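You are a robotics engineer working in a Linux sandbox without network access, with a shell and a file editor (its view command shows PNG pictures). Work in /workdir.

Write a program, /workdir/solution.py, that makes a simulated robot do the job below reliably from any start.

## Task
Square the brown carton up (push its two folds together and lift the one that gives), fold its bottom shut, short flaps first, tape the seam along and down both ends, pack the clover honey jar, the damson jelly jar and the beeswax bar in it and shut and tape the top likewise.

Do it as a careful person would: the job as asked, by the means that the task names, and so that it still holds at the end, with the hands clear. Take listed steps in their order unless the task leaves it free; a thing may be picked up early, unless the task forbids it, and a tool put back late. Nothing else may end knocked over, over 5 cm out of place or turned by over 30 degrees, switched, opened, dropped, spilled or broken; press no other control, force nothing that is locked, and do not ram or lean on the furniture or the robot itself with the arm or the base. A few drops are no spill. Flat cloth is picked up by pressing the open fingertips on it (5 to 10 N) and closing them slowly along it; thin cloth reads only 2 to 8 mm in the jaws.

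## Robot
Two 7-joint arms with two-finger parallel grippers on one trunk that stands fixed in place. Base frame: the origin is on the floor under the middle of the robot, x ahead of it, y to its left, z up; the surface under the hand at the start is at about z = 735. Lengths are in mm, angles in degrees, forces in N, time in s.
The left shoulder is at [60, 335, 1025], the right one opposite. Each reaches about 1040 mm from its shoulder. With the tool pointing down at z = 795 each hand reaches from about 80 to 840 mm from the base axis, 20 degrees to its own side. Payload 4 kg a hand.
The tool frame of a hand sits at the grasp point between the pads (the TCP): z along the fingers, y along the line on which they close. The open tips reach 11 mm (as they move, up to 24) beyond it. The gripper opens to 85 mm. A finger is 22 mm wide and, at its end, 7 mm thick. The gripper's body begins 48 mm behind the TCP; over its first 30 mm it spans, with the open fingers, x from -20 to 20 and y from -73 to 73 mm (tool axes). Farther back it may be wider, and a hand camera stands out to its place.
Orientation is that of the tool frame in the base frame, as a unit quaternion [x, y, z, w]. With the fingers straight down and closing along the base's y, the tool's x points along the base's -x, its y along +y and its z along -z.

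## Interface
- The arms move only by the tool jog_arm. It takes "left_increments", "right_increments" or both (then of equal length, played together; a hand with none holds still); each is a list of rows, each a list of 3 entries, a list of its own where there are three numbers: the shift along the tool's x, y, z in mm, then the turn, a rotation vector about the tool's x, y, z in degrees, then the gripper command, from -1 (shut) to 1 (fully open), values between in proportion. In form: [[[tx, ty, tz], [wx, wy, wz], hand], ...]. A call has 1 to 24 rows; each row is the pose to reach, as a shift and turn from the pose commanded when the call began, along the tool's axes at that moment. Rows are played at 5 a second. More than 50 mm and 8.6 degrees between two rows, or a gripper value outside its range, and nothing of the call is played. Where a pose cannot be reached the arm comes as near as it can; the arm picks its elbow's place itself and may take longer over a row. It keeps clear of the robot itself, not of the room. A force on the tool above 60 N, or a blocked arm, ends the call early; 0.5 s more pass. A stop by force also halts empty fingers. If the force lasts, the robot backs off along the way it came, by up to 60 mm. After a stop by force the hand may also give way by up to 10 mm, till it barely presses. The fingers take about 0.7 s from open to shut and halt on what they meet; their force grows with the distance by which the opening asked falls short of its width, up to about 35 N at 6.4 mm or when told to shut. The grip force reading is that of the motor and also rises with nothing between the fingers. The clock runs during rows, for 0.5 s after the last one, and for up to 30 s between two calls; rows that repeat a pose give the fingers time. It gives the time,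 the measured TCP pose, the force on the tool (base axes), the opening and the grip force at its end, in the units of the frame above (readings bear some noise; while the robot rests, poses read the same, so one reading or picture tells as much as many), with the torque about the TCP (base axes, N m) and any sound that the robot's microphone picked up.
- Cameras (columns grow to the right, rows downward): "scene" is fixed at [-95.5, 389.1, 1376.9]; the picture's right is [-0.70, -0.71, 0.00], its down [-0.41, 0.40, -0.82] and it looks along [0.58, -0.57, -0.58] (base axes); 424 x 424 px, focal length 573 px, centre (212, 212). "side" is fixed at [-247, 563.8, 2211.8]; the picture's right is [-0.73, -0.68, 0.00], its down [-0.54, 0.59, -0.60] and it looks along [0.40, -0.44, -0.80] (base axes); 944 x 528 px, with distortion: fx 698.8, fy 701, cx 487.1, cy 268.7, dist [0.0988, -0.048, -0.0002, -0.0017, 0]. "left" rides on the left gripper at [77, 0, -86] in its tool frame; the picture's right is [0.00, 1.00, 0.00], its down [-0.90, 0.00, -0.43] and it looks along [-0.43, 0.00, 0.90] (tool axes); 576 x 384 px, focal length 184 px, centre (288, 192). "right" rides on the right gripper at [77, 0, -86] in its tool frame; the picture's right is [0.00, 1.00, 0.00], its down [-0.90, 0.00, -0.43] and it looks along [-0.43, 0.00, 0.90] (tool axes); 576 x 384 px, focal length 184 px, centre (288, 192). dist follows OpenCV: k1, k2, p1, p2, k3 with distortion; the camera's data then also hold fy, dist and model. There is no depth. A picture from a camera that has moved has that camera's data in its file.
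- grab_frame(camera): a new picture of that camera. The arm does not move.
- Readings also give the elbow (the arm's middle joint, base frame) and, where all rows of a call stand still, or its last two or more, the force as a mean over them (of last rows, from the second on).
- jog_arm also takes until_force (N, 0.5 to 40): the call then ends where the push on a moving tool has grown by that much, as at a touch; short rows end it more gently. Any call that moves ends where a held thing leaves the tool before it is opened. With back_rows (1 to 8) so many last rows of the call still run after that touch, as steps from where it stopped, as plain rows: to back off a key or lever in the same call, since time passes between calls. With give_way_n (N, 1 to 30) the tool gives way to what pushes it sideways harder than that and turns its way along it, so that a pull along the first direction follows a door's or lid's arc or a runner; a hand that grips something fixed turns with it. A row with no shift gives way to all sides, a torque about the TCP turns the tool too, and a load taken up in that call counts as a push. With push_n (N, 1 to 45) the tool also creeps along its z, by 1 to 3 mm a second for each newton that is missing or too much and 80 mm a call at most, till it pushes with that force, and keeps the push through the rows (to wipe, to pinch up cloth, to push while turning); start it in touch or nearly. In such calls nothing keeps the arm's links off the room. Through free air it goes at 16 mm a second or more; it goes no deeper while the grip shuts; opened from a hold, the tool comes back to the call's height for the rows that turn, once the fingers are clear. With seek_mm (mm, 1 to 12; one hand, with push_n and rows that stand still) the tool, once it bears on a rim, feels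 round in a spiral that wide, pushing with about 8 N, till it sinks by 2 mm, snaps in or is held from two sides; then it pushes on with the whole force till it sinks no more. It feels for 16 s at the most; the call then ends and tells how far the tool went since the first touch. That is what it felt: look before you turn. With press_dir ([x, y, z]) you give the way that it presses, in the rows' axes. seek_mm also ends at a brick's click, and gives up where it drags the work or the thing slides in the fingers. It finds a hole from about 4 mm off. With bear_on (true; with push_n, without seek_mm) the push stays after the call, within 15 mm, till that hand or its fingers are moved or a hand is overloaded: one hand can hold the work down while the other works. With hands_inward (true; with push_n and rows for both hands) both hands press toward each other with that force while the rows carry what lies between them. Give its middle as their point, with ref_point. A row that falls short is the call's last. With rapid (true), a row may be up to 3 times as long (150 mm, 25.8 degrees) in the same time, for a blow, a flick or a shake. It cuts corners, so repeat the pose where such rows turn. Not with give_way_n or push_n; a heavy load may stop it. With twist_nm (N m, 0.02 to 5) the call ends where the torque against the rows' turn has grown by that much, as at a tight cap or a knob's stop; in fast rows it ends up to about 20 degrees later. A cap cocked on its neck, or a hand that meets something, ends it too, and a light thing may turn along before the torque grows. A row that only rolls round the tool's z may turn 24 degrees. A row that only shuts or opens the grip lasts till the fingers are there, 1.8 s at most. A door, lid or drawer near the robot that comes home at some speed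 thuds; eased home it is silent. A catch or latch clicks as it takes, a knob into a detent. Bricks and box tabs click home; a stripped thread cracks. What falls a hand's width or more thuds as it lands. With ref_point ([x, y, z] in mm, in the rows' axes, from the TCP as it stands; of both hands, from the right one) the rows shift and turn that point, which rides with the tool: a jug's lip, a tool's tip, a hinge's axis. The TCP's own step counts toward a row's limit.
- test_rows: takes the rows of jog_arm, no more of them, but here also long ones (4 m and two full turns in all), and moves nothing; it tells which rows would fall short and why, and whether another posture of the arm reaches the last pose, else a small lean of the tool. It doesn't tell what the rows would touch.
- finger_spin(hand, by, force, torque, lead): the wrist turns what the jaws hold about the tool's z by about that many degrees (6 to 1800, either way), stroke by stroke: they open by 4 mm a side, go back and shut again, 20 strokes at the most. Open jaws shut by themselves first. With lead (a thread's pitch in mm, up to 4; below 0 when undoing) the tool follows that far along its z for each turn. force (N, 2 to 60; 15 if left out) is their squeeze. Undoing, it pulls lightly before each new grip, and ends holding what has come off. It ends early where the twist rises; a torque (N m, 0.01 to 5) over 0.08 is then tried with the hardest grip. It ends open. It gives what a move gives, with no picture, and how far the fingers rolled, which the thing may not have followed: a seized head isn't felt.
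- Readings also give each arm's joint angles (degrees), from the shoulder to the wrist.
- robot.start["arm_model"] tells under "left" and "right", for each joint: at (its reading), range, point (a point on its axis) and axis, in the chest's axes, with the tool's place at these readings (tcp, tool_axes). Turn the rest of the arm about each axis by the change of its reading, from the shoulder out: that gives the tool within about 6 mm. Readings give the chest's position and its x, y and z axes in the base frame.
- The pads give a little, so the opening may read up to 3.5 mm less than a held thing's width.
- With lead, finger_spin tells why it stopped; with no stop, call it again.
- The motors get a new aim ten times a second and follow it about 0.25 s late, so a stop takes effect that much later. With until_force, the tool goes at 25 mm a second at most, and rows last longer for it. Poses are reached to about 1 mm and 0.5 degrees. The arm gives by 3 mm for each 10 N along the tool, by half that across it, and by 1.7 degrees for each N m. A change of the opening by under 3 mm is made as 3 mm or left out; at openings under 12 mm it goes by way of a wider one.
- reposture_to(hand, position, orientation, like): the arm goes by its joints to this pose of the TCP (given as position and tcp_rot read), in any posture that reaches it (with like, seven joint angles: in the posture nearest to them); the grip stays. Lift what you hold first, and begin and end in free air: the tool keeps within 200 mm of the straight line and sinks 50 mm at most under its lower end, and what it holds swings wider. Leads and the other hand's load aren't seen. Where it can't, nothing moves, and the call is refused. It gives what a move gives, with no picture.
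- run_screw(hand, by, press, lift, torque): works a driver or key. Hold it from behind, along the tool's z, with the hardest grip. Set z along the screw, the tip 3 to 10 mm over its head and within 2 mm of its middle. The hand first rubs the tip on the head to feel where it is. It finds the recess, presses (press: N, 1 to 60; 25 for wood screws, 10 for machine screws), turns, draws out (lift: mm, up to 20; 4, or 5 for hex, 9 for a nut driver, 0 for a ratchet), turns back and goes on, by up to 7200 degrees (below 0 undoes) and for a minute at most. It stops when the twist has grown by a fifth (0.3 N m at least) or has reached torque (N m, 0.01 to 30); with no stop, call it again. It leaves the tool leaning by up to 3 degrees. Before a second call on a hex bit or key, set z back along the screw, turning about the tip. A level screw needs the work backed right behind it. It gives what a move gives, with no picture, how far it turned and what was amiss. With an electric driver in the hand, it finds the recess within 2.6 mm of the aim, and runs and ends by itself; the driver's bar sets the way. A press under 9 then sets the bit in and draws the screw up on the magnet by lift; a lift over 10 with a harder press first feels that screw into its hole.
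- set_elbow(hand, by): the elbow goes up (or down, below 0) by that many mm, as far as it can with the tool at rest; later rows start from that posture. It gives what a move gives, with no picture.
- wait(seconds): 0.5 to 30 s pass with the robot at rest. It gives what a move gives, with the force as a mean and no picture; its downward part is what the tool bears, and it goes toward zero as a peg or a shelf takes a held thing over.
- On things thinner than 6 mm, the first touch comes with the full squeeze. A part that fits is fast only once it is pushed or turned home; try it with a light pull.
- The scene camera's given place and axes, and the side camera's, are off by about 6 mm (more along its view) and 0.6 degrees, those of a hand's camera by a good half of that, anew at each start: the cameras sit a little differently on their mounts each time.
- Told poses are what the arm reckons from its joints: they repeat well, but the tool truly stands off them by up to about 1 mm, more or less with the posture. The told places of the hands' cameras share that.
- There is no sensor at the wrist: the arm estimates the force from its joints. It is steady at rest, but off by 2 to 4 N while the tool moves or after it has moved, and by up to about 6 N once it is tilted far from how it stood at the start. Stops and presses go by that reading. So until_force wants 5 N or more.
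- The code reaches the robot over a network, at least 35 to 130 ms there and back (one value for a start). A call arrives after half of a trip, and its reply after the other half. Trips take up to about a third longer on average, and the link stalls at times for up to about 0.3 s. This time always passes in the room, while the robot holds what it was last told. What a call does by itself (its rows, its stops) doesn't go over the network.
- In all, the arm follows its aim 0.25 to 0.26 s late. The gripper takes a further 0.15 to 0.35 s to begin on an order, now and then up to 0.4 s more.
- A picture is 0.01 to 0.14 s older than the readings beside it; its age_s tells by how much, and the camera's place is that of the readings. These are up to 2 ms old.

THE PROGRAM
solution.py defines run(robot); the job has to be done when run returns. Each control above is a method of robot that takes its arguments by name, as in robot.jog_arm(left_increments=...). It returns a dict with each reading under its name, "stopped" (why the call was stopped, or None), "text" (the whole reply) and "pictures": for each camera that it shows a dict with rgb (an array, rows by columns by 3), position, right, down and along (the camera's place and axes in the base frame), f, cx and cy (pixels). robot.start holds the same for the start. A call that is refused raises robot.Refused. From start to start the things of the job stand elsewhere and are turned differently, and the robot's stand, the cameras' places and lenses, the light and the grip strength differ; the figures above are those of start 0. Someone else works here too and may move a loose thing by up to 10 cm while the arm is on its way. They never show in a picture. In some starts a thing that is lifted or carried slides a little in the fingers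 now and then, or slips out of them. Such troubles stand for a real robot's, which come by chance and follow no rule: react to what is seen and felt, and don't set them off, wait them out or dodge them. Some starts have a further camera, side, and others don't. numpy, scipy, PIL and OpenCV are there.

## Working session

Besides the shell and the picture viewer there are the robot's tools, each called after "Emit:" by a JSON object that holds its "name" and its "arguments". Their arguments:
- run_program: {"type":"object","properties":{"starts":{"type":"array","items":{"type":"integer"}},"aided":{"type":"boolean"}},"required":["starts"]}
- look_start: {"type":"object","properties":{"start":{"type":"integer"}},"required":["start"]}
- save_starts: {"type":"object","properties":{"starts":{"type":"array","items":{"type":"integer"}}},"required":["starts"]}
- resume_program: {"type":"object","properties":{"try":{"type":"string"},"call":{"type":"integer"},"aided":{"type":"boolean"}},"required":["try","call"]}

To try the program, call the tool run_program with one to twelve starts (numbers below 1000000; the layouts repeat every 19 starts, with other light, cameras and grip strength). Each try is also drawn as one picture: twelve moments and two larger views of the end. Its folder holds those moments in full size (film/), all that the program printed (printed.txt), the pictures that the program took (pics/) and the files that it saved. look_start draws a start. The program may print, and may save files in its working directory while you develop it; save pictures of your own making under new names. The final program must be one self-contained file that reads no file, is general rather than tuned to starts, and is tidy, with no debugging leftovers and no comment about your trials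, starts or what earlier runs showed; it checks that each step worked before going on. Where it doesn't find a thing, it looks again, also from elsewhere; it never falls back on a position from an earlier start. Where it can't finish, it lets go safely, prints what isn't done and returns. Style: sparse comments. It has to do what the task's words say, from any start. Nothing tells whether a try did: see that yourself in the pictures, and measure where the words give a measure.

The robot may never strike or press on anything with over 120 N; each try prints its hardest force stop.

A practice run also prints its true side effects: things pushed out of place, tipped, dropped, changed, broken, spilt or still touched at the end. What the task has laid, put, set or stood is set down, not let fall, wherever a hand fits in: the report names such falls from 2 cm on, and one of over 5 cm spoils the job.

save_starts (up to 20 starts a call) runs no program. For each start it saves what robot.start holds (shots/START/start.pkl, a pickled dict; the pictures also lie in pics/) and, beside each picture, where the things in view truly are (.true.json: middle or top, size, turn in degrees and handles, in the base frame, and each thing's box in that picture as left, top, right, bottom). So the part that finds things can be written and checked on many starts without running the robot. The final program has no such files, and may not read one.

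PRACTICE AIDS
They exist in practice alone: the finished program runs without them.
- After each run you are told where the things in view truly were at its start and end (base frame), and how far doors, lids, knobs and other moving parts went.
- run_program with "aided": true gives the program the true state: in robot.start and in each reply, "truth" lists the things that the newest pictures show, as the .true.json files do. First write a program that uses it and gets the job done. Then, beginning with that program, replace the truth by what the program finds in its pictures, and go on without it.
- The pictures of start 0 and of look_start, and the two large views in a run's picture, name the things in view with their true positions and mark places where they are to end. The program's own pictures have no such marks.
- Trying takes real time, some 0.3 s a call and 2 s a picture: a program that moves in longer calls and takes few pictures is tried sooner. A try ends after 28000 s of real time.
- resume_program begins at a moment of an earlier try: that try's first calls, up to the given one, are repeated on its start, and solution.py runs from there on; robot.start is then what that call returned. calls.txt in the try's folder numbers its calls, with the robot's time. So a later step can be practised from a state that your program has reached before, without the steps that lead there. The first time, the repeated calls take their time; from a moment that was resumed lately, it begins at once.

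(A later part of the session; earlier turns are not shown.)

Emit:
{"name": "run_program", "arguments": {"starts": [114,117,118,120,126,131,132,135,138,141,143,148], "aided": true}}

```text
start 114: the program ran to its end; ended at 408 s after 212 calls; force stops 0; side effects: none; picture: runs/074_start114/film.png
truly, at the start (base frame, mm): brown carton middle [499.0, -106.0, 737.0], turned -100.0 degrees; clover honey jar middle [410.0, 66.0, 768.0], turned 76.0 degrees; brown carton inside top [455.0, -98.0, 813.0], turned -100.0 degrees; damson jelly jar middle [304.0, 23.0, 768.0], turned 44.0 degrees; beeswax bar middle [659.0, 30.0, 747.0], turned 131.0 degrees; brown carton back wall middle [473.0, -254.0, 746.0], turned to 178.0 degrees (shut 90.0, open 0.0); brown carton right wall middle [467.0, -288.0, 739.0], turned to 2.0 degrees (shut 90.0, open 0.0); brown carton left wall middle [505.0, -71.0, 743.0], turned to 2.0 degrees (shut 90.0, open 0.0); brown carton back bottom flap middle [385.0, -238.0, 746.0], turned to 0.0 degrees (shut 90.0, open 0.0); brown carton left bottom flap middle [421.0, -57.0, 743.0], turned to 0.0 degrees (shut 90.0, open 0.0); brown carton right bottom flap middle [383.0, -273.0, 739.0], turned to -0.0 degrees (shut 90.0, open 0.0); brown carton back top flap middle [560.0, -269.0, 746.0], turned to 0.0 degrees (shut 90.0, open 0.0); brown carton right top flap middle [550.0, -303.0, 739.0], turned to -0.0 degrees (shut 90.0, open 0.0); brown carton left top flap middle [589.0, -86.0, 743.0], turned to 0.0 degrees (shut 90.0, open 0.0); brown carton front bottom flap middle [411.0, -90.0, 737.0], turned to 0.0 degrees (shut 90.0, open 0.0); carton leaflet middle [738.0, -299.0, 868.0], turned -90.0 degrees
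truly, at the end (base frame, mm): brown carton middle [376.0, -238.0, 861.0], turned -64.0 degrees; clover honey jar middle [460.0, 133.0, 768.0], turned 76.0 degrees; brown carton inside top [445.0, -205.0, 906.0], turned -64.0 degrees; damson jelly jar middle [380.0, 234.0, 768.0], turned 43.0 degrees; beeswax bar middle [659.0, 30.0, 747.0], turned 131.0 degrees; brown carton front bottom flap middle [376.0, -238.0, 950.0], turned to 0.1 degrees (shut 90.0, open 0.0); brown carton left bottom flap middle [396.0, -105.0, 946.0], turned to 0.7 degrees (shut 90.0, open 0.0); brown carton back bottom flap middle [515.0, -173.0, 950.0], turned to -0.7 degrees (shut 90.0, open 0.0); brown carton right bottom flap middle [494.0, -306.0, 946.0], turned to 0.8 degrees (shut 90.0, open 0.0); brown carton left wall middle [396.0, -105.0, 861.0], turned to 89.3 degrees (shut 90.0, open 0.0); brown carton right wall middle [494.0, -306.0, 861.0], turned to 89.3 degrees (shut 90.0, open 0.0); brown carton back wall middle [515.0, -173.0, 861.0], turned to 90.7 degrees (shut 90.0, open 0.0); brown carton left top flap middle [396.0, -105.0, 777.0], turned to -0.6 degrees (shut 90.0, open 0.0); brown carton front top flap middle [376.0, -238.0, 773.0], turned to 0.5 degrees (shut 90.0, open 0.0); brown carton right top flap middle [494.0, -306.0, 777.0], turned to 0.0 degrees (shut 90.0, open 0.0); brown carton back top flap middle [515.0, -173.0, 773.0], turned to 0.0 degrees (shut 90.0, open 0.0)
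truly, parts that move: brown carton back wall turns from 90 (shut) to 0 (open) degrees: 178 at the start, 46.3 to 178 on the way, 90.7 at the end; brown carton right wall turns from 90 (shut) to 0 (open) degrees: 2 at the start, 2 to 133.7 on the way, 89.3 at the end; brown carton left wall turns from 90 (shut) to 0 (open) degrees: 2 at the start, 2 to 133.7 on the way, 89.3 at the end; brown carton back bottom flap turns from 90 (shut) to 0 (open) degrees: 0 at the start, -0.8 to 0 on the way, -0.7 at the end; brown carton left bottom flap turns from 90 (shut) to 0 (open) degrees: 0 at the start, 0 to 1.3 on the way, 0.7 at the end; brown carton right bottom flap turns from 90 (shut) to 0 (open) degrees: -0 at the start, -0 to 1.2 on the way, 0.8 at the end; brown carton back top flap turns from 90 (shut) to 0 (open) degrees: 0 at the start, 0 to 0.4 on the way, 0 at the end; brown carton right top flap turns from 90 (shut) to 0 (open) degrees: -0 at the start, -0 to -0 on the way, 0 at the end
shuffled -82 {'flat': (416, -242, -82), 'tape': (461, -620, 5), 'clov': (459, 134, 1), 'dams': (378, 236, -3), 'bees': (660, 29, -49)} 192.7
Done.
real 533

start 117: the program ran to its end; ended at 378 s after 207 calls; force stops 0; side effects: none; picture: runs/074_start117/film.png
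truly, at the start (base frame, mm): brown carton middle [399.0, -126.0, 737.0], turned -100.0 degrees; clover honey jar middle [320.0, 67.0, 768.0], turned -147.0 degrees; brown carton inside top [355.0, -117.0, 813.0], turned -100.0 degrees; damson jelly jar middle [464.0, 112.0, 768.0], turned -32.0 degrees; beeswax bar middle [608.0, 82.0, 747.0], turned 107.0 degrees; brown carton back top flap middle [459.0, -289.0, 746.0], turned to 0.0 degrees (shut 90.0, open 0.0); brown carton front top flap middle [486.0, -142.0, 737.0], turned to 0.0 degrees (shut 90.0, open 0.0); carton leaflet middle [723.0, -201.0, 868.0], turned -85.0 degrees; brown carton back wall middle [372.0, -273.0, 746.0], turned to 178.0 degrees (shut 90.0, open 0.0); brown carton left top flap middle [489.0, -106.0, 743.0], turned to 0.0 degrees (shut 90.0, open 0.0); brown carton left wall middle [405.0, -91.0, 743.0], turned to 2.0 degrees (shut 90.0, open 0.0); brown carton back bottom flap middle [285.0, -257.0, 746.0], turned to 0.0 degrees (shut 90.0, open 0.0); brown carton front bottom flap middle [312.0, -109.0, 737.0], turned to 0.0 degrees (shut 90.0, open 0.0); brown carton left bottom flap middle [322.0, -76.0, 743.0], turned to 0.0 degrees (shut 90.0, open 0.0); red tape gun middle [548.0, -518.0, 764.0], turned 3.0 degrees
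truly, at the end (base frame, mm): brown carton middle [377.0, -238.0, 861.0], turned -63.0 degrees; clover honey jar middle [380.0, 234.0, 768.0], turned -143.0 degrees; brown carton inside top [446.0, -203.0, 906.0], turned -63.0 degrees; damson jelly jar middle [464.0, 112.0, 768.0], turned -32.0 degrees; beeswax bar middle [620.0, 114.0, 747.0], turned 106.0 degrees; brown carton front bottom flap middle [378.0, -238.0, 950.0], turned to 0.3 degrees (shut 90.0, open 0.0); brown carton left bottom flap middle [396.0, -106.0, 946.0], turned to 0.4 degrees (shut 90.0, open 0.0); brown carton back bottom flap middle [517.0, -173.0, 950.0], turned to 0.0 degrees (shut 90.0, open 0.0); brown carton right bottom flap middle [498.0, -304.0, 946.0], turned to 1.0 degrees (shut 90.0, open 0.0); brown carton left wall middle [396.0, -106.0, 861.0], turned to 87.7 degrees (shut 90.0, open 0.0); brown carton right wall middle [498.0, -305.0, 861.0], turned to 87.7 degrees (shut 90.0, open 0.0); brown carton back wall middle [517.0, -173.0, 861.0], turned to 92.3 degrees (shut 90.0, open 0.0); brown carton left top flap middle [396.0, -106.0, 777.0], turned to 0.0 degrees (shut 90.0, open 0.0); brown carton front top flap middle [378.0, -238.0, 773.0], turned to 0.2 degrees (shut 90.0, open 0.0); brown carton right top flap middle [498.0, -305.0, 777.0], turned to -0.0 degrees (shut 90.0, open 0.0); brown carton back top flap middle [517.0, -173.0, 773.0], turned to 0.1 degrees (shut 90.0, open 0.0)
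truly, parts that move: brown carton back top flap turns from 90 (shut) to 0 (open) degrees: 0 at the start, -0.2 to 0.1 on the way, 0.1 at the end; brown carton front top flap turns from 90 (shut) to 0 (open) degrees: 0 at the start, 0 to 1.5 on the way, 0.2 at the end; brown carton back wall turns from 90 (shut) to 0 (open) degrees: 178 at the start, 47 to 178 on the way, 92.3 at the end; brown carton left top flap turns from 90 (shut) to 0 (open) degrees: 0 at the start, 0 to 0 on the way, 0 at the end; brown carton left wall turns from 90 (shut) to 0 (open) degrees: 2 at the start, 2 to 133 on the way, 87.7 at the end; brown carton back bottom flap turns from 90 (shut) to 0 (open) degrees: 0 at the start, 0 to 0 on the way, 0 at the end; brown carton front bottom flap turns from 90 (shut) to 0 (open) degrees: 0 at the start, 0 to 0.3 on the way, 0.3 at the end; brown carton left bottom flap turns from 90 (shut) to 0 (open) degrees: 0 at the start, 0 to 1.5 on the way, 0.4 at the end
shuffled 55 {'flat': (382, -242, 53), 'tape': (540, -620, 5), 'clov': (380, 234, 2), 'dams': (463, 114, -4), 'bees': (619, 115, -72)} 184.6
Done.
real 486

start 118: the program ran to its end; ended at 497 s after 255 calls; force stops 0; side effects: none; picture: runs/074_start118/film.png
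truly, at the start (base frame, mm): brown carton middle [368.0, -175.0, 737.0], turned -92.0 degrees; clover honey jar middle [254.0, 26.0, 768.0], turned -52.0 degrees; brown carton inside top [324.0, -174.0, 813.0], turned -92.0 degrees; damson jelly jar middle [498.0, 52.0, 768.0], turned -81.0 degrees; beeswax bar middle [360.0, 75.0, 747.0], turned 131.0 degrees; brown carton back top flap middle [452.0, -328.0, 746.0], turned to 0.0 degrees (shut 90.0, open 0.0); brown carton back wall middle [363.0, -325.0, 746.0], turned to 178.0 degrees (shut 90.0, open 0.0); brown carton right top flap middle [447.0, -363.0, 739.0], turned to -0.0 degrees (shut 90.0, open 0.0); brown carton right wall middle [362.0, -361.0, 739.0], turned to 2.0 degrees (shut 90.0, open 0.0); brown carton back bottom flap middle [274.0, -322.0, 746.0], turned to 0.0 degrees (shut 90.0, open 0.0); brown carton right bottom flap middle [277.0, -357.0, 739.0], turned to -0.0 degrees (shut 90.0, open 0.0); brown carton front top flap middle [457.0, -179.0, 737.0], turned to 0.0 degrees (shut 90.0, open 0.0); carton leaflet middle [711.0, -269.0, 868.0], turned -88.0 degrees; brown carton left top flap middle [454.0, -143.0, 743.0], turned to 0.0 degrees (shut 90.0, open 0.0); brown carton left wall middle [370.0, -140.0, 743.0], turned to 2.0 degrees (shut 90.0, open 0.0); red tape gun middle [394.0, -581.0, 764.0], turned 23.0 degrees
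truly, at the end (base frame, mm): brown carton middle [378.0, -239.0, 861.0], turned -63.0 degrees; clover honey jar middle [340.0, 276.0, 768.0], turned -52.0 degrees; brown carton inside top [447.0, -204.0, 906.0], turned -63.0 degrees; damson jelly jar middle [541.0, 114.0, 768.0], turned -81.0 degrees; beeswax bar middle [401.0, 154.0, 747.0], turned 131.0 degrees; brown carton front bottom flap middle [378.0, -239.0, 950.0], turned to 0.3 degrees (shut 90.0, open 0.0); brown carton left bottom flap middle [397.0, -107.0, 946.0], turned to 0.4 degrees (shut 90.0, open 0.0); brown carton back bottom flap middle [517.0, -174.0, 950.0], turned to 0.0 degrees (shut 90.0, open 0.0); brown carton right bottom flap middle [498.0, -305.0, 946.0], turned to 1.1 degrees (shut 90.0, open 0.0); brown carton left wall middle [397.0, -106.0, 861.0], turned to 88.1 degrees (shut 90.0, open 0.0); brown carton right wall middle [498.0, -306.0, 861.0], turned to 88.1 degrees (shut 90.0, open 0.0); brown carton back wall middle [517.0, -174.0, 861.0], turned to 91.9 degrees (shut 90.0, open 0.0); brown carton left top flap middle [397.0, -106.0, 777.0], turned to 0.0 degrees (shut 90.0, open 0.0); brown carton front top flap middle [378.0, -239.0, 773.0], turned to 0.5 degrees (shut 90.0, open 0.0); brown carton right top flap middle [498.0, -306.0, 777.0], turned to -0.0 degrees (shut 90.0, open 0.0); brown carton back top flap middle [517.0, -174.0, 773.0], turned to 0.9 degrees (shut 90.0, open 0.0)
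truly, parts that move: brown carton back top flap turns from 90 (shut) to 0 (open) degrees: 0 at the start, 0 to 1.1 on the way, 0.9 at the end; brown carton back wall turns from 90 (shut) to 0 (open) degrees: 178 at the start, 46.5 to 178 on the way, 91.9 at the end; brown carton right top flap turns from 90 (shut) to 0 (open) degrees: -0 at the start, -0.1 to -0 on the way, -0 at the end; brown carton right wall turns from 90 (shut) to 0 (open) degrees: 2 at the start, 2 to 133.5 on the way, 88.1 at the end; brown carton back bottom flap turns from 90 (shut) to 0 (open) degrees: 0 at the start, 0 to 0 on the way, 0 at the end; brown carton right bottom flap turns from 90 (shut) to 0 (open) degrees: -0 at the start, -0 to 1.2 on the way, 1.1 at the end; brown carton front top flap turns from 90 (shut) to 0 (open) degrees: 0 at the start, 0 to 0.5 on the way, 0.5 at the end; brown carton left top flap turns from 90 (shut) to 0 (open) degrees: 0 at the start, 0 to 0 on the way, 0 at the end
shuffled 132 {'flat': (391, -243, 129), 'tape': (440, -619, 26), 'clov': (338, 276, 5), 'dams': (539, 114, 0), 'bees': (401, 156, -49)} 254.1
Done.
real 662

start 120: the program ran to its end; ended at 372 s after 182 calls; force stops 0; side effects: none; picture: runs/074_start120/film.png
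truly, at the start (base frame, mm): brown carton middle [392.0, 60.0, 737.0], turned -90.0 degrees; clover honey jar middle [414.0, 227.0, 768.0], turned 62.0 degrees; brown carton inside top [347.0, 60.0, 813.0], turned -90.0 degrees; damson jelly jar middle [560.0, 214.0, 768.0], turned 101.0 degrees; beeswax bar middle [678.0, 147.0, 747.0], turned -32.0 degrees; brown carton back top flap middle [480.0, -91.0, 746.0], turned to 0.0 degrees (shut 90.0, open 0.0); brown carton back wall middle [391.0, -90.0, 746.0], turned to 178.0 degrees (shut 90.0, open 0.0); brown carton right top flap middle [476.0, -126.0, 739.0], turned to -0.0 degrees (shut 90.0, open 0.0); brown carton right wall middle [391.0, -126.0, 739.0], turned to 2.0 degrees (shut 90.0, open 0.0); brown carton back bottom flap middle [302.0, -90.0, 746.0], turned to 0.0 degrees (shut 90.0, open 0.0); brown carton front top flap middle [481.0, 59.0, 737.0], turned to 0.0 degrees (shut 90.0, open 0.0); brown carton right bottom flap middle [306.0, -125.0, 739.0], turned to -0.0 degrees (shut 90.0, open 0.0); brown carton left top flap middle [477.0, 94.0, 743.0], turned to 0.0 degrees (shut 90.0, open 0.0); brown carton left wall middle [392.0, 95.0, 743.0], turned to 2.0 degrees (shut 90.0, open 0.0); brown carton front bottom flap middle [303.0, 60.0, 737.0], turned to 0.0 degrees (shut 90.0, open 0.0); brown carton left bottom flap middle [307.0, 95.0, 743.0], turned to 0.0 degrees (shut 90.0, open 0.0)
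truly, at the end (base frame, mm): brown carton middle [375.0, -239.0, 861.0], turned -64.0 degrees; clover honey jar middle [414.0, 227.0, 768.0], turned 62.0 degrees; brown carton inside top [444.0, -205.0, 906.0], turned -64.0 degrees; damson jelly jar middle [560.0, 214.0, 768.0], turned 101.0 degrees; beeswax bar middle [678.0, 147.0, 747.0], turned -32.0 degrees; brown carton front bottom flap middle [375.0, -239.0, 950.0], turned to 0.0 degrees (shut 90.0, open 0.0); brown carton left bottom flap middle [396.0, -106.0, 946.0], turned to 0.7 degrees (shut 90.0, open 0.0); brown carton back bottom flap middle [514.0, -174.0, 950.0], turned to 0.0 degrees (shut 90.0, open 0.0); brown carton right bottom flap middle [494.0, -306.0, 946.0], turned to 0.7 degrees (shut 90.0, open 0.0); brown carton left wall middle [396.0, -106.0, 861.0], turned to 88.8 degrees (shut 90.0, open 0.0); brown carton right wall middle [494.0, -307.0, 861.0], turned to 88.8 degrees (shut 90.0, open 0.0); brown carton back wall middle [514.0, -174.0, 861.0], turned to 91.2 degrees (shut 90.0, open 0.0); brown carton left top flap middle [396.0, -106.0, 777.0], turned to 0.0 degrees (shut 90.0, open 0.0); brown carton front top flap middle [375.0, -239.0, 773.0], turned to 0.5 degrees (shut 90.0, open 0.0); brown carton right top flap middle [494.0, -307.0, 777.0], turned to 0.0 degrees (shut 90.0, open 0.0); brown carton back top flap middle [514.0, -174.0, 773.0], turned to 0.6 degrees (shut 90.0, open 0.0)
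truly, parts that move: brown carton back top flap turns from 90 (shut) to 0 (open) degrees: 0 at the start, 0 to 0.6 on the way, 0.6 at the end; brown carton back wall turns from 90 (shut) to 0 (open) degrees: 178 at the start, 46.6 to 178 on the way, 91.2 at the end; brown carton right top flap turns from 90 (shut) to 0 (open) degrees: -0 at the start, -0 to -0 on the way, 0 at the end; brown carton right wall turns from 90 (shut) to 0 (open) degrees: 2 at the start, 2 to 133.4 on the way, 88.8 at the end; brown carton back bottom flap turns from 90 (shut) to 0 (open) degrees: 0 at the start, 0 to 0 on the way, 0 at the end; brown carton front top flap turns from 90 (shut) to 0 (open) degrees: 0 at the start, -0.1 to 0.6 on the way, 0.5 at the end; brown carton right bottom flap turns from 90 (shut) to 0 (open) degrees: -0 at the start, -0 to 0.7 on the way, 0.7 at the end; brown carton left top flap turns from 90 (shut) to 0 (open) degrees: 0 at the start, 0 to 0 on the way, 0 at the end
shuffled -98 {'flat': (451, -236, -99), 'tape': (541, -621, 15), 'clov': (414, 227, -1), 'dams': (560, 214, -1), 'bees': (679, 148, -30)} 150.9
Done.
real 499

start 126: the program ran to its end; ended at 404 s after 208 calls; force stops 0; side effects: none; picture: runs/074_start126/film.png
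truly, at the start (base frame, mm): brown carton middle [343.0, -1.0, 737.0], turned -69.0 degrees; clover honey jar middle [313.0, 308.0, 768.0], turned 173.0 degrees; brown carton inside top [302.0, -17.0, 813.0], turned -69.0 degrees; damson jelly jar middle [415.0, 241.0, 768.0], turned -74.0 degrees; beeswax bar middle [520.0, 132.0, 747.0], turned 82.0 degrees; brown carton back top flap middle [480.0, -109.0, 746.0], turned to 0.0 degrees (shut 90.0, open 0.0); brown carton back wall middle [397.0, -141.0, 746.0], turned to 178.0 degrees (shut 90.0, open 0.0); carton leaflet middle [684.0, -97.0, 868.0], turned -92.0 degrees; brown carton right top flap middle [489.0, -143.0, 739.0], turned to -0.0 degrees (shut 90.0, open 0.0); brown carton right wall middle [410.0, -173.0, 739.0], turned to 2.0 degrees (shut 90.0, open 0.0); brown carton front top flap middle [426.0, 31.0, 737.0], turned to 0.0 degrees (shut 90.0, open 0.0); brown carton left top flap middle [410.0, 63.0, 743.0], turned to 0.0 degrees (shut 90.0, open 0.0); brown carton back bottom flap middle [314.0, -172.0, 746.0], turned to 0.0 degrees (shut 90.0, open 0.0); brown carton left wall middle [331.0, 32.0, 743.0], turned to 2.0 degrees (shut 90.0, open 0.0); brown carton right bottom flap middle [331.0, -204.0, 739.0], turned to -0.0 degrees (shut 90.0, open 0.0); brown carton front bottom flap middle [261.0, -33.0, 737.0], turned to 0.0 degrees (shut 90.0, open 0.0)
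truly, at the end (base frame, mm): brown carton middle [379.0, -237.0, 861.0], turned -63.0 degrees; clover honey jar middle [313.0, 308.0, 768.0], turned 173.0 degrees; brown carton inside top [447.0, -202.0, 906.0], turned -63.0 degrees; damson jelly jar middle [415.0, 241.0, 768.0], turned -74.0 degrees; beeswax bar middle [520.0, 132.0, 747.0], turned 82.0 degrees; brown carton front bottom flap middle [379.0, -237.0, 950.0], turned to 0.1 degrees (shut 90.0, open 0.0); brown carton left bottom flap middle [398.0, -105.0, 946.0], turned to 0.6 degrees (shut 90.0, open 0.0); brown carton right bottom flap middle [500.0, -303.0, 946.0], turned to 1.0 degrees (shut 90.0, open 0.0); brown carton back bottom flap middle [518.0, -172.0, 950.0], turned to 0.5 degrees (shut 90.0, open 0.0); brown carton left wall middle [397.0, -105.0, 861.0], turned to 87.8 degrees (shut 90.0, open 0.0); brown carton right wall middle [500.0, -304.0, 861.0], turned to 87.8 degrees (shut 90.0, open 0.0); brown carton back wall middle [518.0, -172.0, 861.0], turned to 92.2 degrees (shut 90.0, open 0.0); brown carton left top flap middle [397.0, -105.0, 777.0], turned to 0.0 degrees (shut 90.0, open 0.0); brown carton front top flap middle [380.0, -237.0, 773.0], turned to 0.7 degrees (shut 90.0, open 0.0); carton leaflet middle [711.0, -71.0, 868.0], turned -87.0 degrees; brown carton right top flap middle [500.0, -304.0, 777.0], turned to -0.0 degrees (shut 90.0, open 0.0)
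truly, parts that move: brown carton back top flap turns from 90 (shut) to 0 (open) degrees: 0 at the start, -1.4 to 0.4 on the way, 0.4 at the end; brown carton back wall turns from 90 (shut) to 0 (open) degrees: 178 at the start, 47.3 to 178 on the way, 92.2 at the end; brown carton right top flap turns from 90 (shut) to 0 (open) degrees: -0 at the start, -0 to -0 on the way, -0 at the end; brown carton right wall turns from 90 (shut) to 0 (open) degrees: 2 at the start, 2 to 132.7 on the way, 87.8 at the end; brown carton front top flap turns from 90 (shut) to 0 (open) degrees: 0 at the start, 0 to 0.9 on the way, 0.7 at the end; brown carton left top flap turns from 90 (shut) to 0 (open) degrees: 0 at the start, 0 to 0 on the way, 0 at the end; brown carton back bottom flap turns from 90 (shut) to 0 (open) degrees: 0 at the start, 0 to 0.5 on the way, 0.5 at the end; brown carton left wall turns from 90 (shut) to 0 (open) degrees: 2 at the start, 2 to 132.7 on the way, 87.8 at the end
hook drag the right hand is out of reach 40
shuffled 55 {'flat': (421, -230, 38), 'tape': (501, -620, 25), 'clov': (313, 310, -2), 'dams': (414, 242, 0), 'bees': (519, 133, 82)} 224.1
Done.
real 562

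start 131: the program ran to its end; ended at 386 s after 187 calls; force stops 0; side effects: none; picture: runs/074_start131/film.png
truly, at the start (base frame, mm): brown carton middle [612.0, -71.0, 737.0], turned -95.0 degrees; clover honey jar middle [412.0, 215.0, 768.0], turned -101.0 degrees; brown carton inside top [568.0, -67.0, 813.0], turned -95.0 degrees; damson jelly jar middle [498.0, 113.0, 768.0], turned 60.0 degrees; beeswax bar middle [643.0, 248.0, 747.0], turned 86.0 degrees; brown carton front bottom flap middle [524.0, -63.0, 737.0], turned to 0.0 degrees (shut 90.0, open 0.0); brown carton back bottom flap middle [510.0, -212.0, 746.0], turned to 0.0 degrees (shut 90.0, open 0.0); brown carton left bottom flap middle [531.0, -28.0, 743.0], turned to 0.0 degrees (shut 90.0, open 0.0); brown carton right bottom flap middle [511.0, -247.0, 739.0], turned to -0.0 degrees (shut 90.0, open 0.0); brown carton back wall middle [599.0, -220.0, 746.0], turned to 178.0 degrees (shut 90.0, open 0.0); brown carton left wall middle [615.0, -36.0, 743.0], turned to 2.0 degrees (shut 90.0, open 0.0); brown carton right wall middle [596.0, -255.0, 739.0], turned to 2.0 degrees (shut 90.0, open 0.0); brown carton left top flap middle [700.0, -43.0, 743.0], turned to 0.0 degrees (shut 90.0, open 0.0); brown carton front top flap middle [700.0, -79.0, 737.0], turned to 0.0 degrees (shut 90.0, open 0.0); brown carton back top flap middle [687.0, -228.0, 746.0], turned to 0.0 degrees (shut 90.0, open 0.0); brown carton right top flap middle [680.0, -263.0, 739.0], turned to -0.0 degrees (shut 90.0, open 0.0)
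truly, at the end (base frame, mm): brown carton middle [383.0, -238.0, 861.0], turned -63.0 degrees; clover honey jar middle [412.0, 215.0, 768.0], turned -101.0 degrees; brown carton inside top [452.0, -203.0, 906.0], turned -63.0 degrees; damson jelly jar middle [498.0, 113.0, 768.0], turned 60.0 degrees; beeswax bar middle [643.0, 248.0, 747.0], turned 86.0 degrees; brown carton front bottom flap middle [383.0, -238.0, 950.0], turned to 0.1 degrees (shut 90.0, open 0.0); brown carton left bottom flap middle [402.0, -105.0, 946.0], turned to 0.6 degrees (shut 90.0, open 0.0); brown carton back bottom flap middle [522.0, -172.0, 950.0], turned to 0.0 degrees (shut 90.0, open 0.0); brown carton right bottom flap middle [503.0, -304.0, 946.0], turned to 0.9 degrees (shut 90.0, open 0.0); brown carton left wall middle [402.0, -105.0, 861.0], turned to 88.2 degrees (shut 90.0, open 0.0); brown carton right wall middle [504.0, -305.0, 861.0], turned to 88.2 degrees (shut 90.0, open 0.0); brown carton back wall middle [522.0, -172.0, 861.0], turned to 91.8 degrees (shut 90.0, open 0.0); brown carton left top flap middle [402.0, -105.0, 777.0], turned to -0.0 degrees (shut 90.0, open 0.0); brown carton front top flap middle [384.0, -237.0, 773.0], turned to 0.7 degrees (shut 90.0, open 0.0); brown carton right top flap middle [503.0, -305.0, 777.0], turned to 0.0 degrees (shut 90.0, open 0.0); brown carton back top flap middle [522.0, -172.0, 773.0], turned to 0.1 degrees (shut 90.0, open 0.0)
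truly, parts that move: brown carton front bottom flap turns from 90 (shut) to 0 (open) degrees: 0 at the start, 0 to 0.1 on the way, 0.1 at the end; brown carton back bottom flap turns from 90 (shut) to 0 (open) degrees: 0 at the start, 0 to 0 on the way, 0 at the end; brown carton left bottom flap turns from 90 (shut) to 0 (open) degrees: 0 at the start, 0 to 1.3 on the way, 0.6 at the end; brown carton right bottom flap turns from 90 (shut) to 0 (open) degrees: -0 at the start, -0 to 0.9 on the way, 0.9 at the end; brown carton back wall turns from 90 (shut) to 0 (open) degrees: 178 at the start, 46.9 to 178 on the way, 91.8 at the end; brown carton left wall turns from 90 (shut) to 0 (open) degrees: 2 at the start, 2 to 133.1 on the way, 88.2 at the end; brown carton right wall turns from 90 (shut) to 0 (open) degrees: 2 at the start, 2 to 133.1 on the way, 88.2 at the end; brown carton left top flap turns from 90 (shut) to 0 (open) degrees: 0 at the start, 0 to 0 on the way, -0 at the end
shuffled 125 {'flat': (444, -235, 124), 'tape': (540, -621, 15), 'clov': (414, 215, -1), 'dams': (499, 113, 0), 'bees': (644, 248, 85)} 154.4
Done.
real 527

start 132: the program ran to its end; ended at 372 s after 195 calls; force stops 0; side effects: none; picture: runs/074_start132/film.png
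truly, at the start (base frame, mm): brown carton middle [412.0, -56.0, 737.0], turned -63.0 degrees; clover honey jar middle [483.0, 136.0, 768.0], turned 15.0 degrees; brown carton inside top [372.0, -76.0, 813.0], turned -63.0 degrees; damson jelly jar middle [612.0, 239.0, 768.0], turned -117.0 degrees; beeswax bar middle [598.0, 31.0, 747.0], turned 172.0 degrees; brown carton back wall middle [479.0, -190.0, 746.0], turned to 178.0 degrees (shut 90.0, open 0.0); brown carton back top flap middle [558.0, -150.0, 746.0], turned to 0.0 degrees (shut 90.0, open 0.0); brown carton back bottom flap middle [400.0, -230.0, 746.0], turned to 0.0 degrees (shut 90.0, open 0.0); red tape gun middle [492.0, -423.0, 764.0], turned 26.0 degrees; brown carton front top flap middle [491.0, -16.0, 737.0], turned to 0.0 degrees (shut 90.0, open 0.0); brown carton front bottom flap middle [332.0, -96.0, 737.0], turned to 0.0 degrees (shut 90.0, open 0.0); brown carton left wall middle [396.0, -24.0, 743.0], turned to 2.0 degrees (shut 90.0, open 0.0); brown carton left top flap middle [472.0, 14.0, 743.0], turned to 0.0 degrees (shut 90.0, open 0.0); brown carton left bottom flap middle [320.0, -63.0, 743.0], turned to 0.0 degrees (shut 90.0, open 0.0); carton leaflet middle [798.0, -57.0, 868.0], turned -97.0 degrees
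truly, at the end (base frame, mm): brown carton middle [372.0, -240.0, 861.0], turned -62.0 degrees; clover honey jar middle [483.0, 136.0, 768.0], turned 15.0 degrees; brown carton inside top [440.0, -204.0, 906.0], turned -62.0 degrees; damson jelly jar middle [612.0, 239.0, 768.0], turned -117.0 degrees; beeswax bar middle [621.0, 115.0, 747.0], turned 172.0 degrees; brown carton front bottom flap middle [372.0, -240.0, 950.0], turned to 0.0 degrees (shut 90.0, open 0.0); brown carton left bottom flap middle [390.0, -108.0, 946.0], turned to 0.9 degrees (shut 90.0, open 0.0); brown carton back bottom flap middle [511.0, -174.0, 950.0], turned to 0.0 degrees (shut 90.0, open 0.0); brown carton right bottom flap middle [493.0, -306.0, 946.0], turned to 0.6 degrees (shut 90.0, open 0.0); brown carton left wall middle [389.0, -108.0, 861.0], turned to 87.5 degrees (shut 90.0, open 0.0); brown carton right wall middle [493.0, -306.0, 861.0], turned to 87.5 degrees (shut 90.0, open 0.0); brown carton back wall middle [511.0, -174.0, 861.0], turned to 92.5 degrees (shut 90.0, open 0.0); brown carton left top flap middle [389.0, -108.0, 777.0], turned to -0.0 degrees (shut 90.0, open 0.0); brown carton front top flap middle [372.0, -239.0, 773.0], turned to 1.1 degrees (shut 90.0, open 0.0); brown carton right top flap middle [493.0, -306.0, 777.0], turned to 0.0 degrees (shut 90.0, open 0.0); brown carton back top flap middle [511.0, -174.0, 773.0], turned to 0.0 degrees (shut 90.0, open 0.0)
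truly, parts that move: brown carton back wall turns from 90 (shut) to 0 (open) degrees: 178 at the start, 47.9 to 178 on the way, 92.5 at the end; brown carton back top flap turns from 90 (shut) to 0 (open) degrees: 0 at the start, -0.4 to 0 on the way, 0 at the end; brown carton back bottom flap turns from 90 (shut) to 0 (open) degrees: 0 at the start, 0 to 0 on the way, 0 at the end; brown carton front top flap turns from 90 (shut) to 0 (open) degrees: 0 at the start, -0.2 to 1.1 on the way, 1.1 at the end; brown carton front bottom flap turns from 90 (shut) to 0 (open) degrees: 0 at the start, 0 to 0.1 on the way, 0 at the end; brown carton left wall turns from 90 (shut) to 0 (open) degrees: 2 at the start, 2 to 132.1 on the way, 87.5 at the end; brown carton left top flap turns from 90 (shut) to 0 (open) degrees: 0 at the start, 0 to 0 on the way, -0 at the end; brown carton left bottom flap turns from 90 (shut) to 0 (open) degrees: 0 at the start, -0.3 to 1.9 on the way, 0.9 at the end
shuffled 118 {'flat': (447, -243, 113), 'tape': (502, -620, 25), 'clov': (482, 138, 2), 'dams': (611, 240, 0), 'bees': (620, 115, -8)} 150.8
Done.
real 480

start 135: the program ran to its end; ended at 515 s after 267 calls; force stops 0; side effects: none; picture: runs/074_start135/film.png
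truly, at the start (base frame, mm): brown carton middle [393.0, -129.0, 737.0], turned -93.0 degrees; clover honey jar middle [236.0, -46.0, 768.0], turned 11.0 degrees; brown carton inside top [348.0, -126.0, 813.0], turned -93.0 degrees; damson jelly jar middle [311.0, 73.0, 768.0], turned 42.0 degrees; beeswax bar middle [600.0, 133.0, 747.0], turned 35.0 degrees; brown carton back top flap middle [473.0, -284.0, 746.0], turned to 0.0 degrees (shut 90.0, open 0.0); brown carton right top flap middle [467.0, -318.0, 739.0], turned to -0.0 degrees (shut 90.0, open 0.0); brown carton back wall middle [384.0, -279.0, 746.0], turned to 178.0 degrees (shut 90.0, open 0.0); carton leaflet middle [692.0, -204.0, 868.0], turned -105.0 degrees; brown carton right wall middle [382.0, -314.0, 739.0], turned to 2.0 degrees (shut 90.0, open 0.0); brown carton front top flap middle [481.0, -134.0, 737.0], turned to 0.0 degrees (shut 90.0, open 0.0); brown carton back bottom flap middle [296.0, -274.0, 746.0], turned to 0.0 degrees (shut 90.0, open 0.0); brown carton left top flap middle [479.0, -99.0, 743.0], turned to 0.0 degrees (shut 90.0, open 0.0); brown carton right bottom flap middle [297.0, -309.0, 739.0], turned to -0.0 degrees (shut 90.0, open 0.0); brown carton left wall middle [395.0, -94.0, 743.0], turned to 2.0 degrees (shut 90.0, open 0.0); brown carton front bottom flap middle [304.0, -124.0, 737.0], turned to 0.0 degrees (shut 90.0, open 0.0)
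truly, at the end (base frame, mm): brown carton middle [365.0, -234.0, 861.0], turned -62.0 degrees; clover honey jar middle [341.0, 274.0, 768.0], turned 11.0 degrees; brown carton inside top [432.0, -198.0, 906.0], turned -62.0 degrees; damson jelly jar middle [421.0, 154.0, 768.0], turned 42.0 degrees; beeswax bar middle [600.0, 133.0, 747.0], turned 35.0 degrees; brown carton front bottom flap middle [365.0, -234.0, 950.0], turned to 0.2 degrees (shut 90.0, open 0.0); brown carton left bottom flap middle [381.0, -104.0, 946.0], turned to 1.0 degrees (shut 90.0, open 0.0); brown carton right bottom flap middle [487.0, -299.0, 946.0], turned to 0.6 degrees (shut 90.0, open 0.0); brown carton back bottom flap middle [504.0, -169.0, 950.0], turned to 0.0 degrees (shut 90.0, open 0.0); brown carton left wall middle [381.0, -103.0, 861.0], turned to 86.7 degrees (shut 90.0, open 0.0); brown carton right wall middle [488.0, -300.0, 861.0], turned to 86.7 degrees (shut 90.0, open 0.0); brown carton back wall middle [504.0, -169.0, 861.0], turned to 93.3 degrees (shut 90.0, open 0.0); brown carton left top flap middle [381.0, -103.0, 777.0], turned to 0.0 degrees (shut 90.0, open 0.0); brown carton front top flap middle [365.0, -234.0, 773.0], turned to 0.6 degrees (shut 90.0, open 0.0); brown carton right top flap middle [487.0, -300.0, 777.0], turned to 0.0 degrees (shut 90.0, open 0.0); brown carton back top flap middle [504.0, -169.0, 773.0], turned to 0.2 degrees (shut 90.0, open 0.0)
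truly, parts that move: brown carton back top flap turns from 90 (shut) to 0 (open) degrees: 0 at the start, -1.3 to 0.2 on the way, 0.2 at the end; brown carton right top flap turns from 90 (shut) to 0 (open) degrees: -0 at the start, -0 to -0 on the way, 0 at the end; brown carton back wall turns from 90 (shut) to 0 (open) degrees: 178 at the start, 48.6 to 178 on the way, 93.3 at the end; brown carton right wall turns from 90 (shut) to 0 (open) degrees: 2 at the start, 2 to 131.4 on the way, 86.7 at the end; brown carton front top flap turns from 90 (shut) to 0 (open) degrees: 0 at the start, -0.1 to 0.7 on the way, 0.6 at the end; brown carton back bottom flap turns from 90 (shut) to 0 (open) degrees: 0 at the start, 0 to 0 on the way, 0 at the end; brown carton left top flap turns from 90 (shut) to 0 (open) degrees: 0 at the start, 0 to 0 on the way, 0 at the end; brown carton right bottom flap turns from 90 (shut) to 0 (open) degrees: -0 at the start, -0.5 to 2 on the way, 0.6 at the end
hook drag the right hand is out of reach 31
hook drag the right hand is out of reach 27
shuffled 60 {'flat': (385, -224, 27), 'tape': (501, -622, 5), 'clov': (342, 272, -3), 'dams': (400, 154, -2), 'bees': (600, 134, 35)} 299.8
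Done.
real 661

start 138: the program ran to its end; ended at 277 s after 144 calls; force stops 0; side effects: none; picture: runs/074_start138/film.png
truly, at the start (base frame, mm): brown carton middle [497.0, -128.0, 737.0], turned -84.0 degrees; clover honey jar middle [581.0, 99.0, 768.0], turned -84.0 degrees; brown carton inside top [453.0, -133.0, 813.0], turned -84.0 degrees; damson jelly jar middle [664.0, 55.0, 768.0], turned 117.0 degrees; beeswax bar middle [481.0, 190.0, 747.0], turned 5.0 degrees; brown carton back wall middle [514.0, -277.0, 746.0], turned to 178.0 degrees (shut 90.0, open 0.0); brown carton back top flap middle [602.0, -267.0, 746.0], turned to 0.0 degrees (shut 90.0, open 0.0); brown carton back bottom flap middle [425.0, -287.0, 746.0], turned to 0.0 degrees (shut 90.0, open 0.0); red tape gun middle [519.0, -520.0, 764.0], turned -4.0 degrees; brown carton front top flap middle [586.0, -118.0, 737.0], turned to 0.0 degrees (shut 90.0, open 0.0); brown carton front bottom flap middle [409.0, -138.0, 737.0], turned to 0.0 degrees (shut 90.0, open 0.0); brown carton left wall middle [494.0, -93.0, 743.0], turned to 2.0 degrees (shut 90.0, open 0.0); brown carton left top flap middle [578.0, -84.0, 743.0], turned to 0.0 degrees (shut 90.0, open 0.0); brown carton left bottom flap middle [409.0, -102.0, 743.0], turned to 0.0 degrees (shut 90.0, open 0.0); carton leaflet middle [871.0, -196.0, 868.0], turned -99.0 degrees
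truly, at the end (base frame, mm): brown carton middle [383.0, -239.0, 861.0], turned -63.0 degrees; clover honey jar middle [581.0, 99.0, 768.0], turned -84.0 degrees; brown carton inside top [451.0, -204.0, 906.0], turned -63.0 degrees; damson jelly jar middle [664.0, 55.0, 768.0], turned 117.0 degrees; beeswax bar middle [481.0, 190.0, 747.0], turned 5.0 degrees; brown carton front bottom flap middle [383.0, -239.0, 950.0], turned to 0.0 degrees (shut 90.0, open 0.0); brown carton back bottom flap middle [522.0, -173.0, 950.0], turned to 0.0 degrees (shut 90.0, open 0.0); brown carton left bottom flap middle [402.0, -107.0, 946.0], turned to 0.9 degrees (shut 90.0, open 0.0); brown carton right bottom flap middle [503.0, -306.0, 946.0], turned to 0.5 degrees (shut 90.0, open 0.0); brown carton left wall middle [402.0, -106.0, 861.0], turned to 88.4 degrees (shut 90.0, open 0.0); brown carton right wall middle [503.0, -306.0, 861.0], turned to 88.4 degrees (shut 90.0, open 0.0); brown carton back wall middle [522.0, -173.0, 861.0], turned to 91.6 degrees (shut 90.0, open 0.0); brown carton left top flap middle [402.0, -106.0, 777.0], turned to -0.0 degrees (shut 90.0, open 0.0); brown carton front top flap middle [383.0, -239.0, 773.0], turned to 0.5 degrees (shut 90.0, open 0.0); brown carton right top flap middle [503.0, -306.0, 777.0], turned to -0.0 degrees (shut 90.0, open 0.0); brown carton back top flap middle [521.0, -173.0, 773.0], turned to 0.6 degrees (shut 90.0, open 0.0)
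truly, parts that move: brown carton back wall turns from 90 (shut) to 0 (open) degrees: 178 at the start, 47.1 to 178 on the way, 91.6 at the end; brown carton back top flap turns from 90 (shut) to 0 (open) degrees: 0 at the start, -0.4 to 0.6 on the way, 0.6 at the end; brown carton back bottom flap turns from 90 (shut) to 0 (open) degrees: 0 at the start, 0 to 0 on the way, 0 at the end; brown carton front top flap turns from 90 (shut) to 0 (open) degrees: 0 at the start, 0 to 0.7 on the way, 0.5 at the end; brown carton front bottom flap turns from 90 (shut) to 0 (open) degrees: 0 at the start, 0 to 0 on the way, 0 at the end; brown carton left wall turns from 90 (shut) to 0 (open) degrees: 2 at the start, 2 to 132.9 on the way, 88.4 at the end; brown carton left top flap turns from 90 (shut) to 0 (open) degrees: 0 at the start, 0 to 0 on the way, -0 at the end; brown carton left bottom flap turns from 90 (shut) to 0 (open) degrees: 0 at the start, 0 to 1.7 on the way, 0.9 at the end
shuffled -48 {'flat': (452, -246, -41), 'tape': (520, -620, 5), 'clov': (568, 95, -7), 'dams': (663, 55, -1), 'bees': (479, 191, 5)} 100.0
Done.
real 361

start 141: the program ran to its end; ended at 393 s after 197 calls; force stops 0; side effects: none; picture: runs/074_start141/film.png
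truly, at the start (base frame, mm): brown carton middle [345.0, -27.0, 737.0], turned -76.0 degrees; clover honey jar middle [443.0, 163.0, 768.0], turned -12.0 degrees; brown carton inside top [302.0, -38.0, 813.0], turned -76.0 degrees; damson jelly jar middle [595.0, -20.0, 768.0], turned -171.0 degrees; beeswax bar middle [561.0, 97.0, 747.0], turned 168.0 degrees; brown carton back top flap middle [468.0, -151.0, 746.0], turned to 0.0 degrees (shut 90.0, open 0.0); brown carton right top flap middle [473.0, -186.0, 739.0], turned to -0.0 degrees (shut 90.0, open 0.0); carton leaflet middle [748.0, -127.0, 868.0], turned -92.0 degrees; brown carton back wall middle [382.0, -172.0, 746.0], turned to 178.0 degrees (shut 90.0, open 0.0); brown carton right wall middle [390.0, -207.0, 739.0], turned to 2.0 degrees (shut 90.0, open 0.0); brown carton front top flap middle [431.0, -5.0, 737.0], turned to 0.0 degrees (shut 90.0, open 0.0); brown carton left top flap middle [419.0, 28.0, 743.0], turned to 0.0 degrees (shut 90.0, open 0.0); brown carton back bottom flap middle [295.0, -194.0, 746.0], turned to 0.0 degrees (shut 90.0, open 0.0); brown carton right bottom flap middle [308.0, -227.0, 739.0], turned to -0.0 degrees (shut 90.0, open 0.0); brown carton left wall middle [337.0, 7.0, 743.0], turned to 2.0 degrees (shut 90.0, open 0.0); brown carton front bottom flap middle [259.0, -48.0, 737.0], turned to 0.0 degrees (shut 90.0, open 0.0)
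truly, at the end (base frame, mm): brown carton middle [377.0, -235.0, 861.0], turned -62.0 degrees; clover honey jar middle [443.0, 163.0, 768.0], turned -12.0 degrees; brown carton inside top [445.0, -200.0, 906.0], turned -62.0 degrees; damson jelly jar middle [619.0, 214.0, 768.0], turned -171.0 degrees; beeswax bar middle [561.0, 97.0, 747.0], turned 168.0 degrees; brown carton front bottom flap middle [377.0, -235.0, 950.0], turned to 0.1 degrees (shut 90.0, open 0.0); brown carton left bottom flap middle [395.0, -103.0, 946.0], turned to 1.0 degrees (shut 90.0, open 0.0); brown carton right bottom flap middle [498.0, -301.0, 946.0], turned to 0.5 degrees (shut 90.0, open 0.0); brown carton back bottom flap middle [515.0, -169.0, 950.0], turned to 0.0 degrees (shut 90.0, open 0.0); brown carton left wall middle [394.0, -103.0, 861.0], turned to 87.8 degrees (shut 90.0, open 0.0); brown carton right wall middle [498.0, -301.0, 861.0], turned to 87.8 degrees (shut 90.0, open 0.0); brown carton back wall middle [515.0, -169.0, 861.0], turned to 92.2 degrees (shut 90.0, open 0.0); brown carton left top flap middle [394.0, -103.0, 777.0], turned to -0.0 degrees (shut 90.0, open 0.0); brown carton front top flap middle [377.0, -235.0, 773.0], turned to 1.0 degrees (shut 90.0, open 0.0); brown carton right top flap middle [498.0, -301.0, 777.0], turned to 0.0 degrees (shut 90.0, open 0.0); brown carton back top flap middle [515.0, -169.0, 773.0], turned to 0.1 degrees (shut 90.0, open 0.0)
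truly, parts that move: brown carton back top flap turns from 90 (shut) to 0 (open) degrees: 0 at the start, -1.1 to 0.1 on the way, 0.1 at the end; brown carton right top flap turns from 90 (shut) to 0 (open) degrees: -0 at the start, -0 to -0 on the way, 0 at the end; brown carton back wall turns from 90 (shut) to 0 (open) degrees: 178 at the start, 47.3 to 178 on the way, 92.2 at the end; brown carton right wall turns from 90 (shut) to 0 (open) degrees: 2 at the start, 2 to 132.7 on the way, 87.8 at the end; brown carton front top flap turns from 90 (shut) to 0 (open) degrees: 0 at the start, 0 to 1 on the way, 1 at the end; brown carton left top flap turns from 90 (shut) to 0 (open) degrees: 0 at the start, 0 to 0 on the way, -0 at the end; brown carton back bottom flap turns from 90 (shut) to 0 (open) degrees: 0 at the start, 0 to 0 on the way, 0 at the end; brown carton right bottom flap turns from 90 (shut) to 0 (open) degrees: -0 at the start, -0.3 to 0.8 on the way, 0.5 at the end
shuffled 98 {'flat': (420, -242, 95), 'tape': (540, -619, 5), 'clov': (443, 163, -1), 'dams': (619, 214, 1), 'bees': (562, 97, -12)} 168.1
Done.
real 549

start 143: the program ran to its end; ended at 344 s after 175 calls; force stops 0; side effects: none; picture: runs/074_start143/film.png
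truly, at the start (base frame, mm): brown carton middle [417.0, -99.0, 737.0], turned -63.0 degrees; clover honey jar middle [469.0, 111.0, 768.0], turned 164.0 degrees; brown carton inside top [378.0, -119.0, 813.0], turned -63.0 degrees; damson jelly jar middle [293.0, 125.0, 768.0], turned 174.0 degrees; beeswax bar middle [527.0, 251.0, 747.0], turned 30.0 degrees; brown carton back wall middle [485.0, -232.0, 746.0], turned to 178.0 degrees (shut 90.0, open 0.0); brown carton back top flap middle [565.0, -192.0, 746.0], turned to 0.0 degrees (shut 90.0, open 0.0); brown carton right top flap middle [577.0, -225.0, 739.0], turned to -0.0 degrees (shut 90.0, open 0.0); brown carton back bottom flap middle [406.0, -273.0, 746.0], turned to 0.0 degrees (shut 90.0, open 0.0); brown carton front top flap middle [496.0, -59.0, 737.0], turned to 0.0 degrees (shut 90.0, open 0.0); carton leaflet middle [759.0, -151.0, 868.0], turned -90.0 degrees; brown carton left wall middle [401.0, -68.0, 743.0], turned to 2.0 degrees (shut 90.0, open 0.0); brown carton left top flap middle [477.0, -29.0, 743.0], turned to 0.0 degrees (shut 90.0, open 0.0); brown carton front bottom flap middle [338.0, -139.0, 737.0], turned to 0.0 degrees (shut 90.0, open 0.0); brown carton left bottom flap middle [326.0, -106.0, 743.0], turned to 0.0 degrees (shut 90.0, open 0.0); red tape gun middle [511.0, -470.0, 764.0], turned 3.0 degrees
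truly, at the end (base frame, mm): brown carton middle [380.0, -234.0, 861.0], turned -62.0 degrees; clover honey jar middle [469.0, 111.0, 768.0], turned 164.0 degrees; brown carton inside top [448.0, -199.0, 906.0], turned -62.0 degrees; damson jelly jar middle [381.0, 236.0, 768.0], turned 173.0 degrees; beeswax bar middle [527.0, 251.0, 747.0], turned 30.0 degrees; brown carton front bottom flap middle [380.0, -234.0, 950.0], turned to 0.1 degrees (shut 90.0, open 0.0); brown carton left bottom flap middle [397.0, -103.0, 946.0], turned to 0.5 degrees (shut 90.0, open 0.0); brown carton right bottom flap middle [501.0, -300.0, 946.0], turned to 0.3 degrees (shut 90.0, open 0.0); brown carton back bottom flap middle [519.0, -168.0, 950.0], turned to 0.0 degrees (shut 90.0, open 0.0); brown carton left wall middle [397.0, -102.0, 861.0], turned to 87.4 degrees (shut 90.0, open 0.0); brown carton right wall middle [501.0, -300.0, 861.0], turned to 87.4 degrees (shut 90.0, open 0.0); brown carton back wall middle [519.0, -168.0, 861.0], turned to 92.6 degrees (shut 90.0, open 0.0); brown carton left top flap middle [397.0, -102.0, 777.0], turned to 0.0 degrees (shut 90.0, open 0.0); brown carton front top flap middle [380.0, -234.0, 773.0], turned to 1.0 degrees (shut 90.0, open 0.0); brown carton right top flap middle [501.0, -300.0, 777.0], turned to -0.0 degrees (shut 90.0, open 0.0); brown carton back top flap middle [518.0, -169.0, 773.0], turned to 0.6 degrees (shut 90.0, open 0.0)
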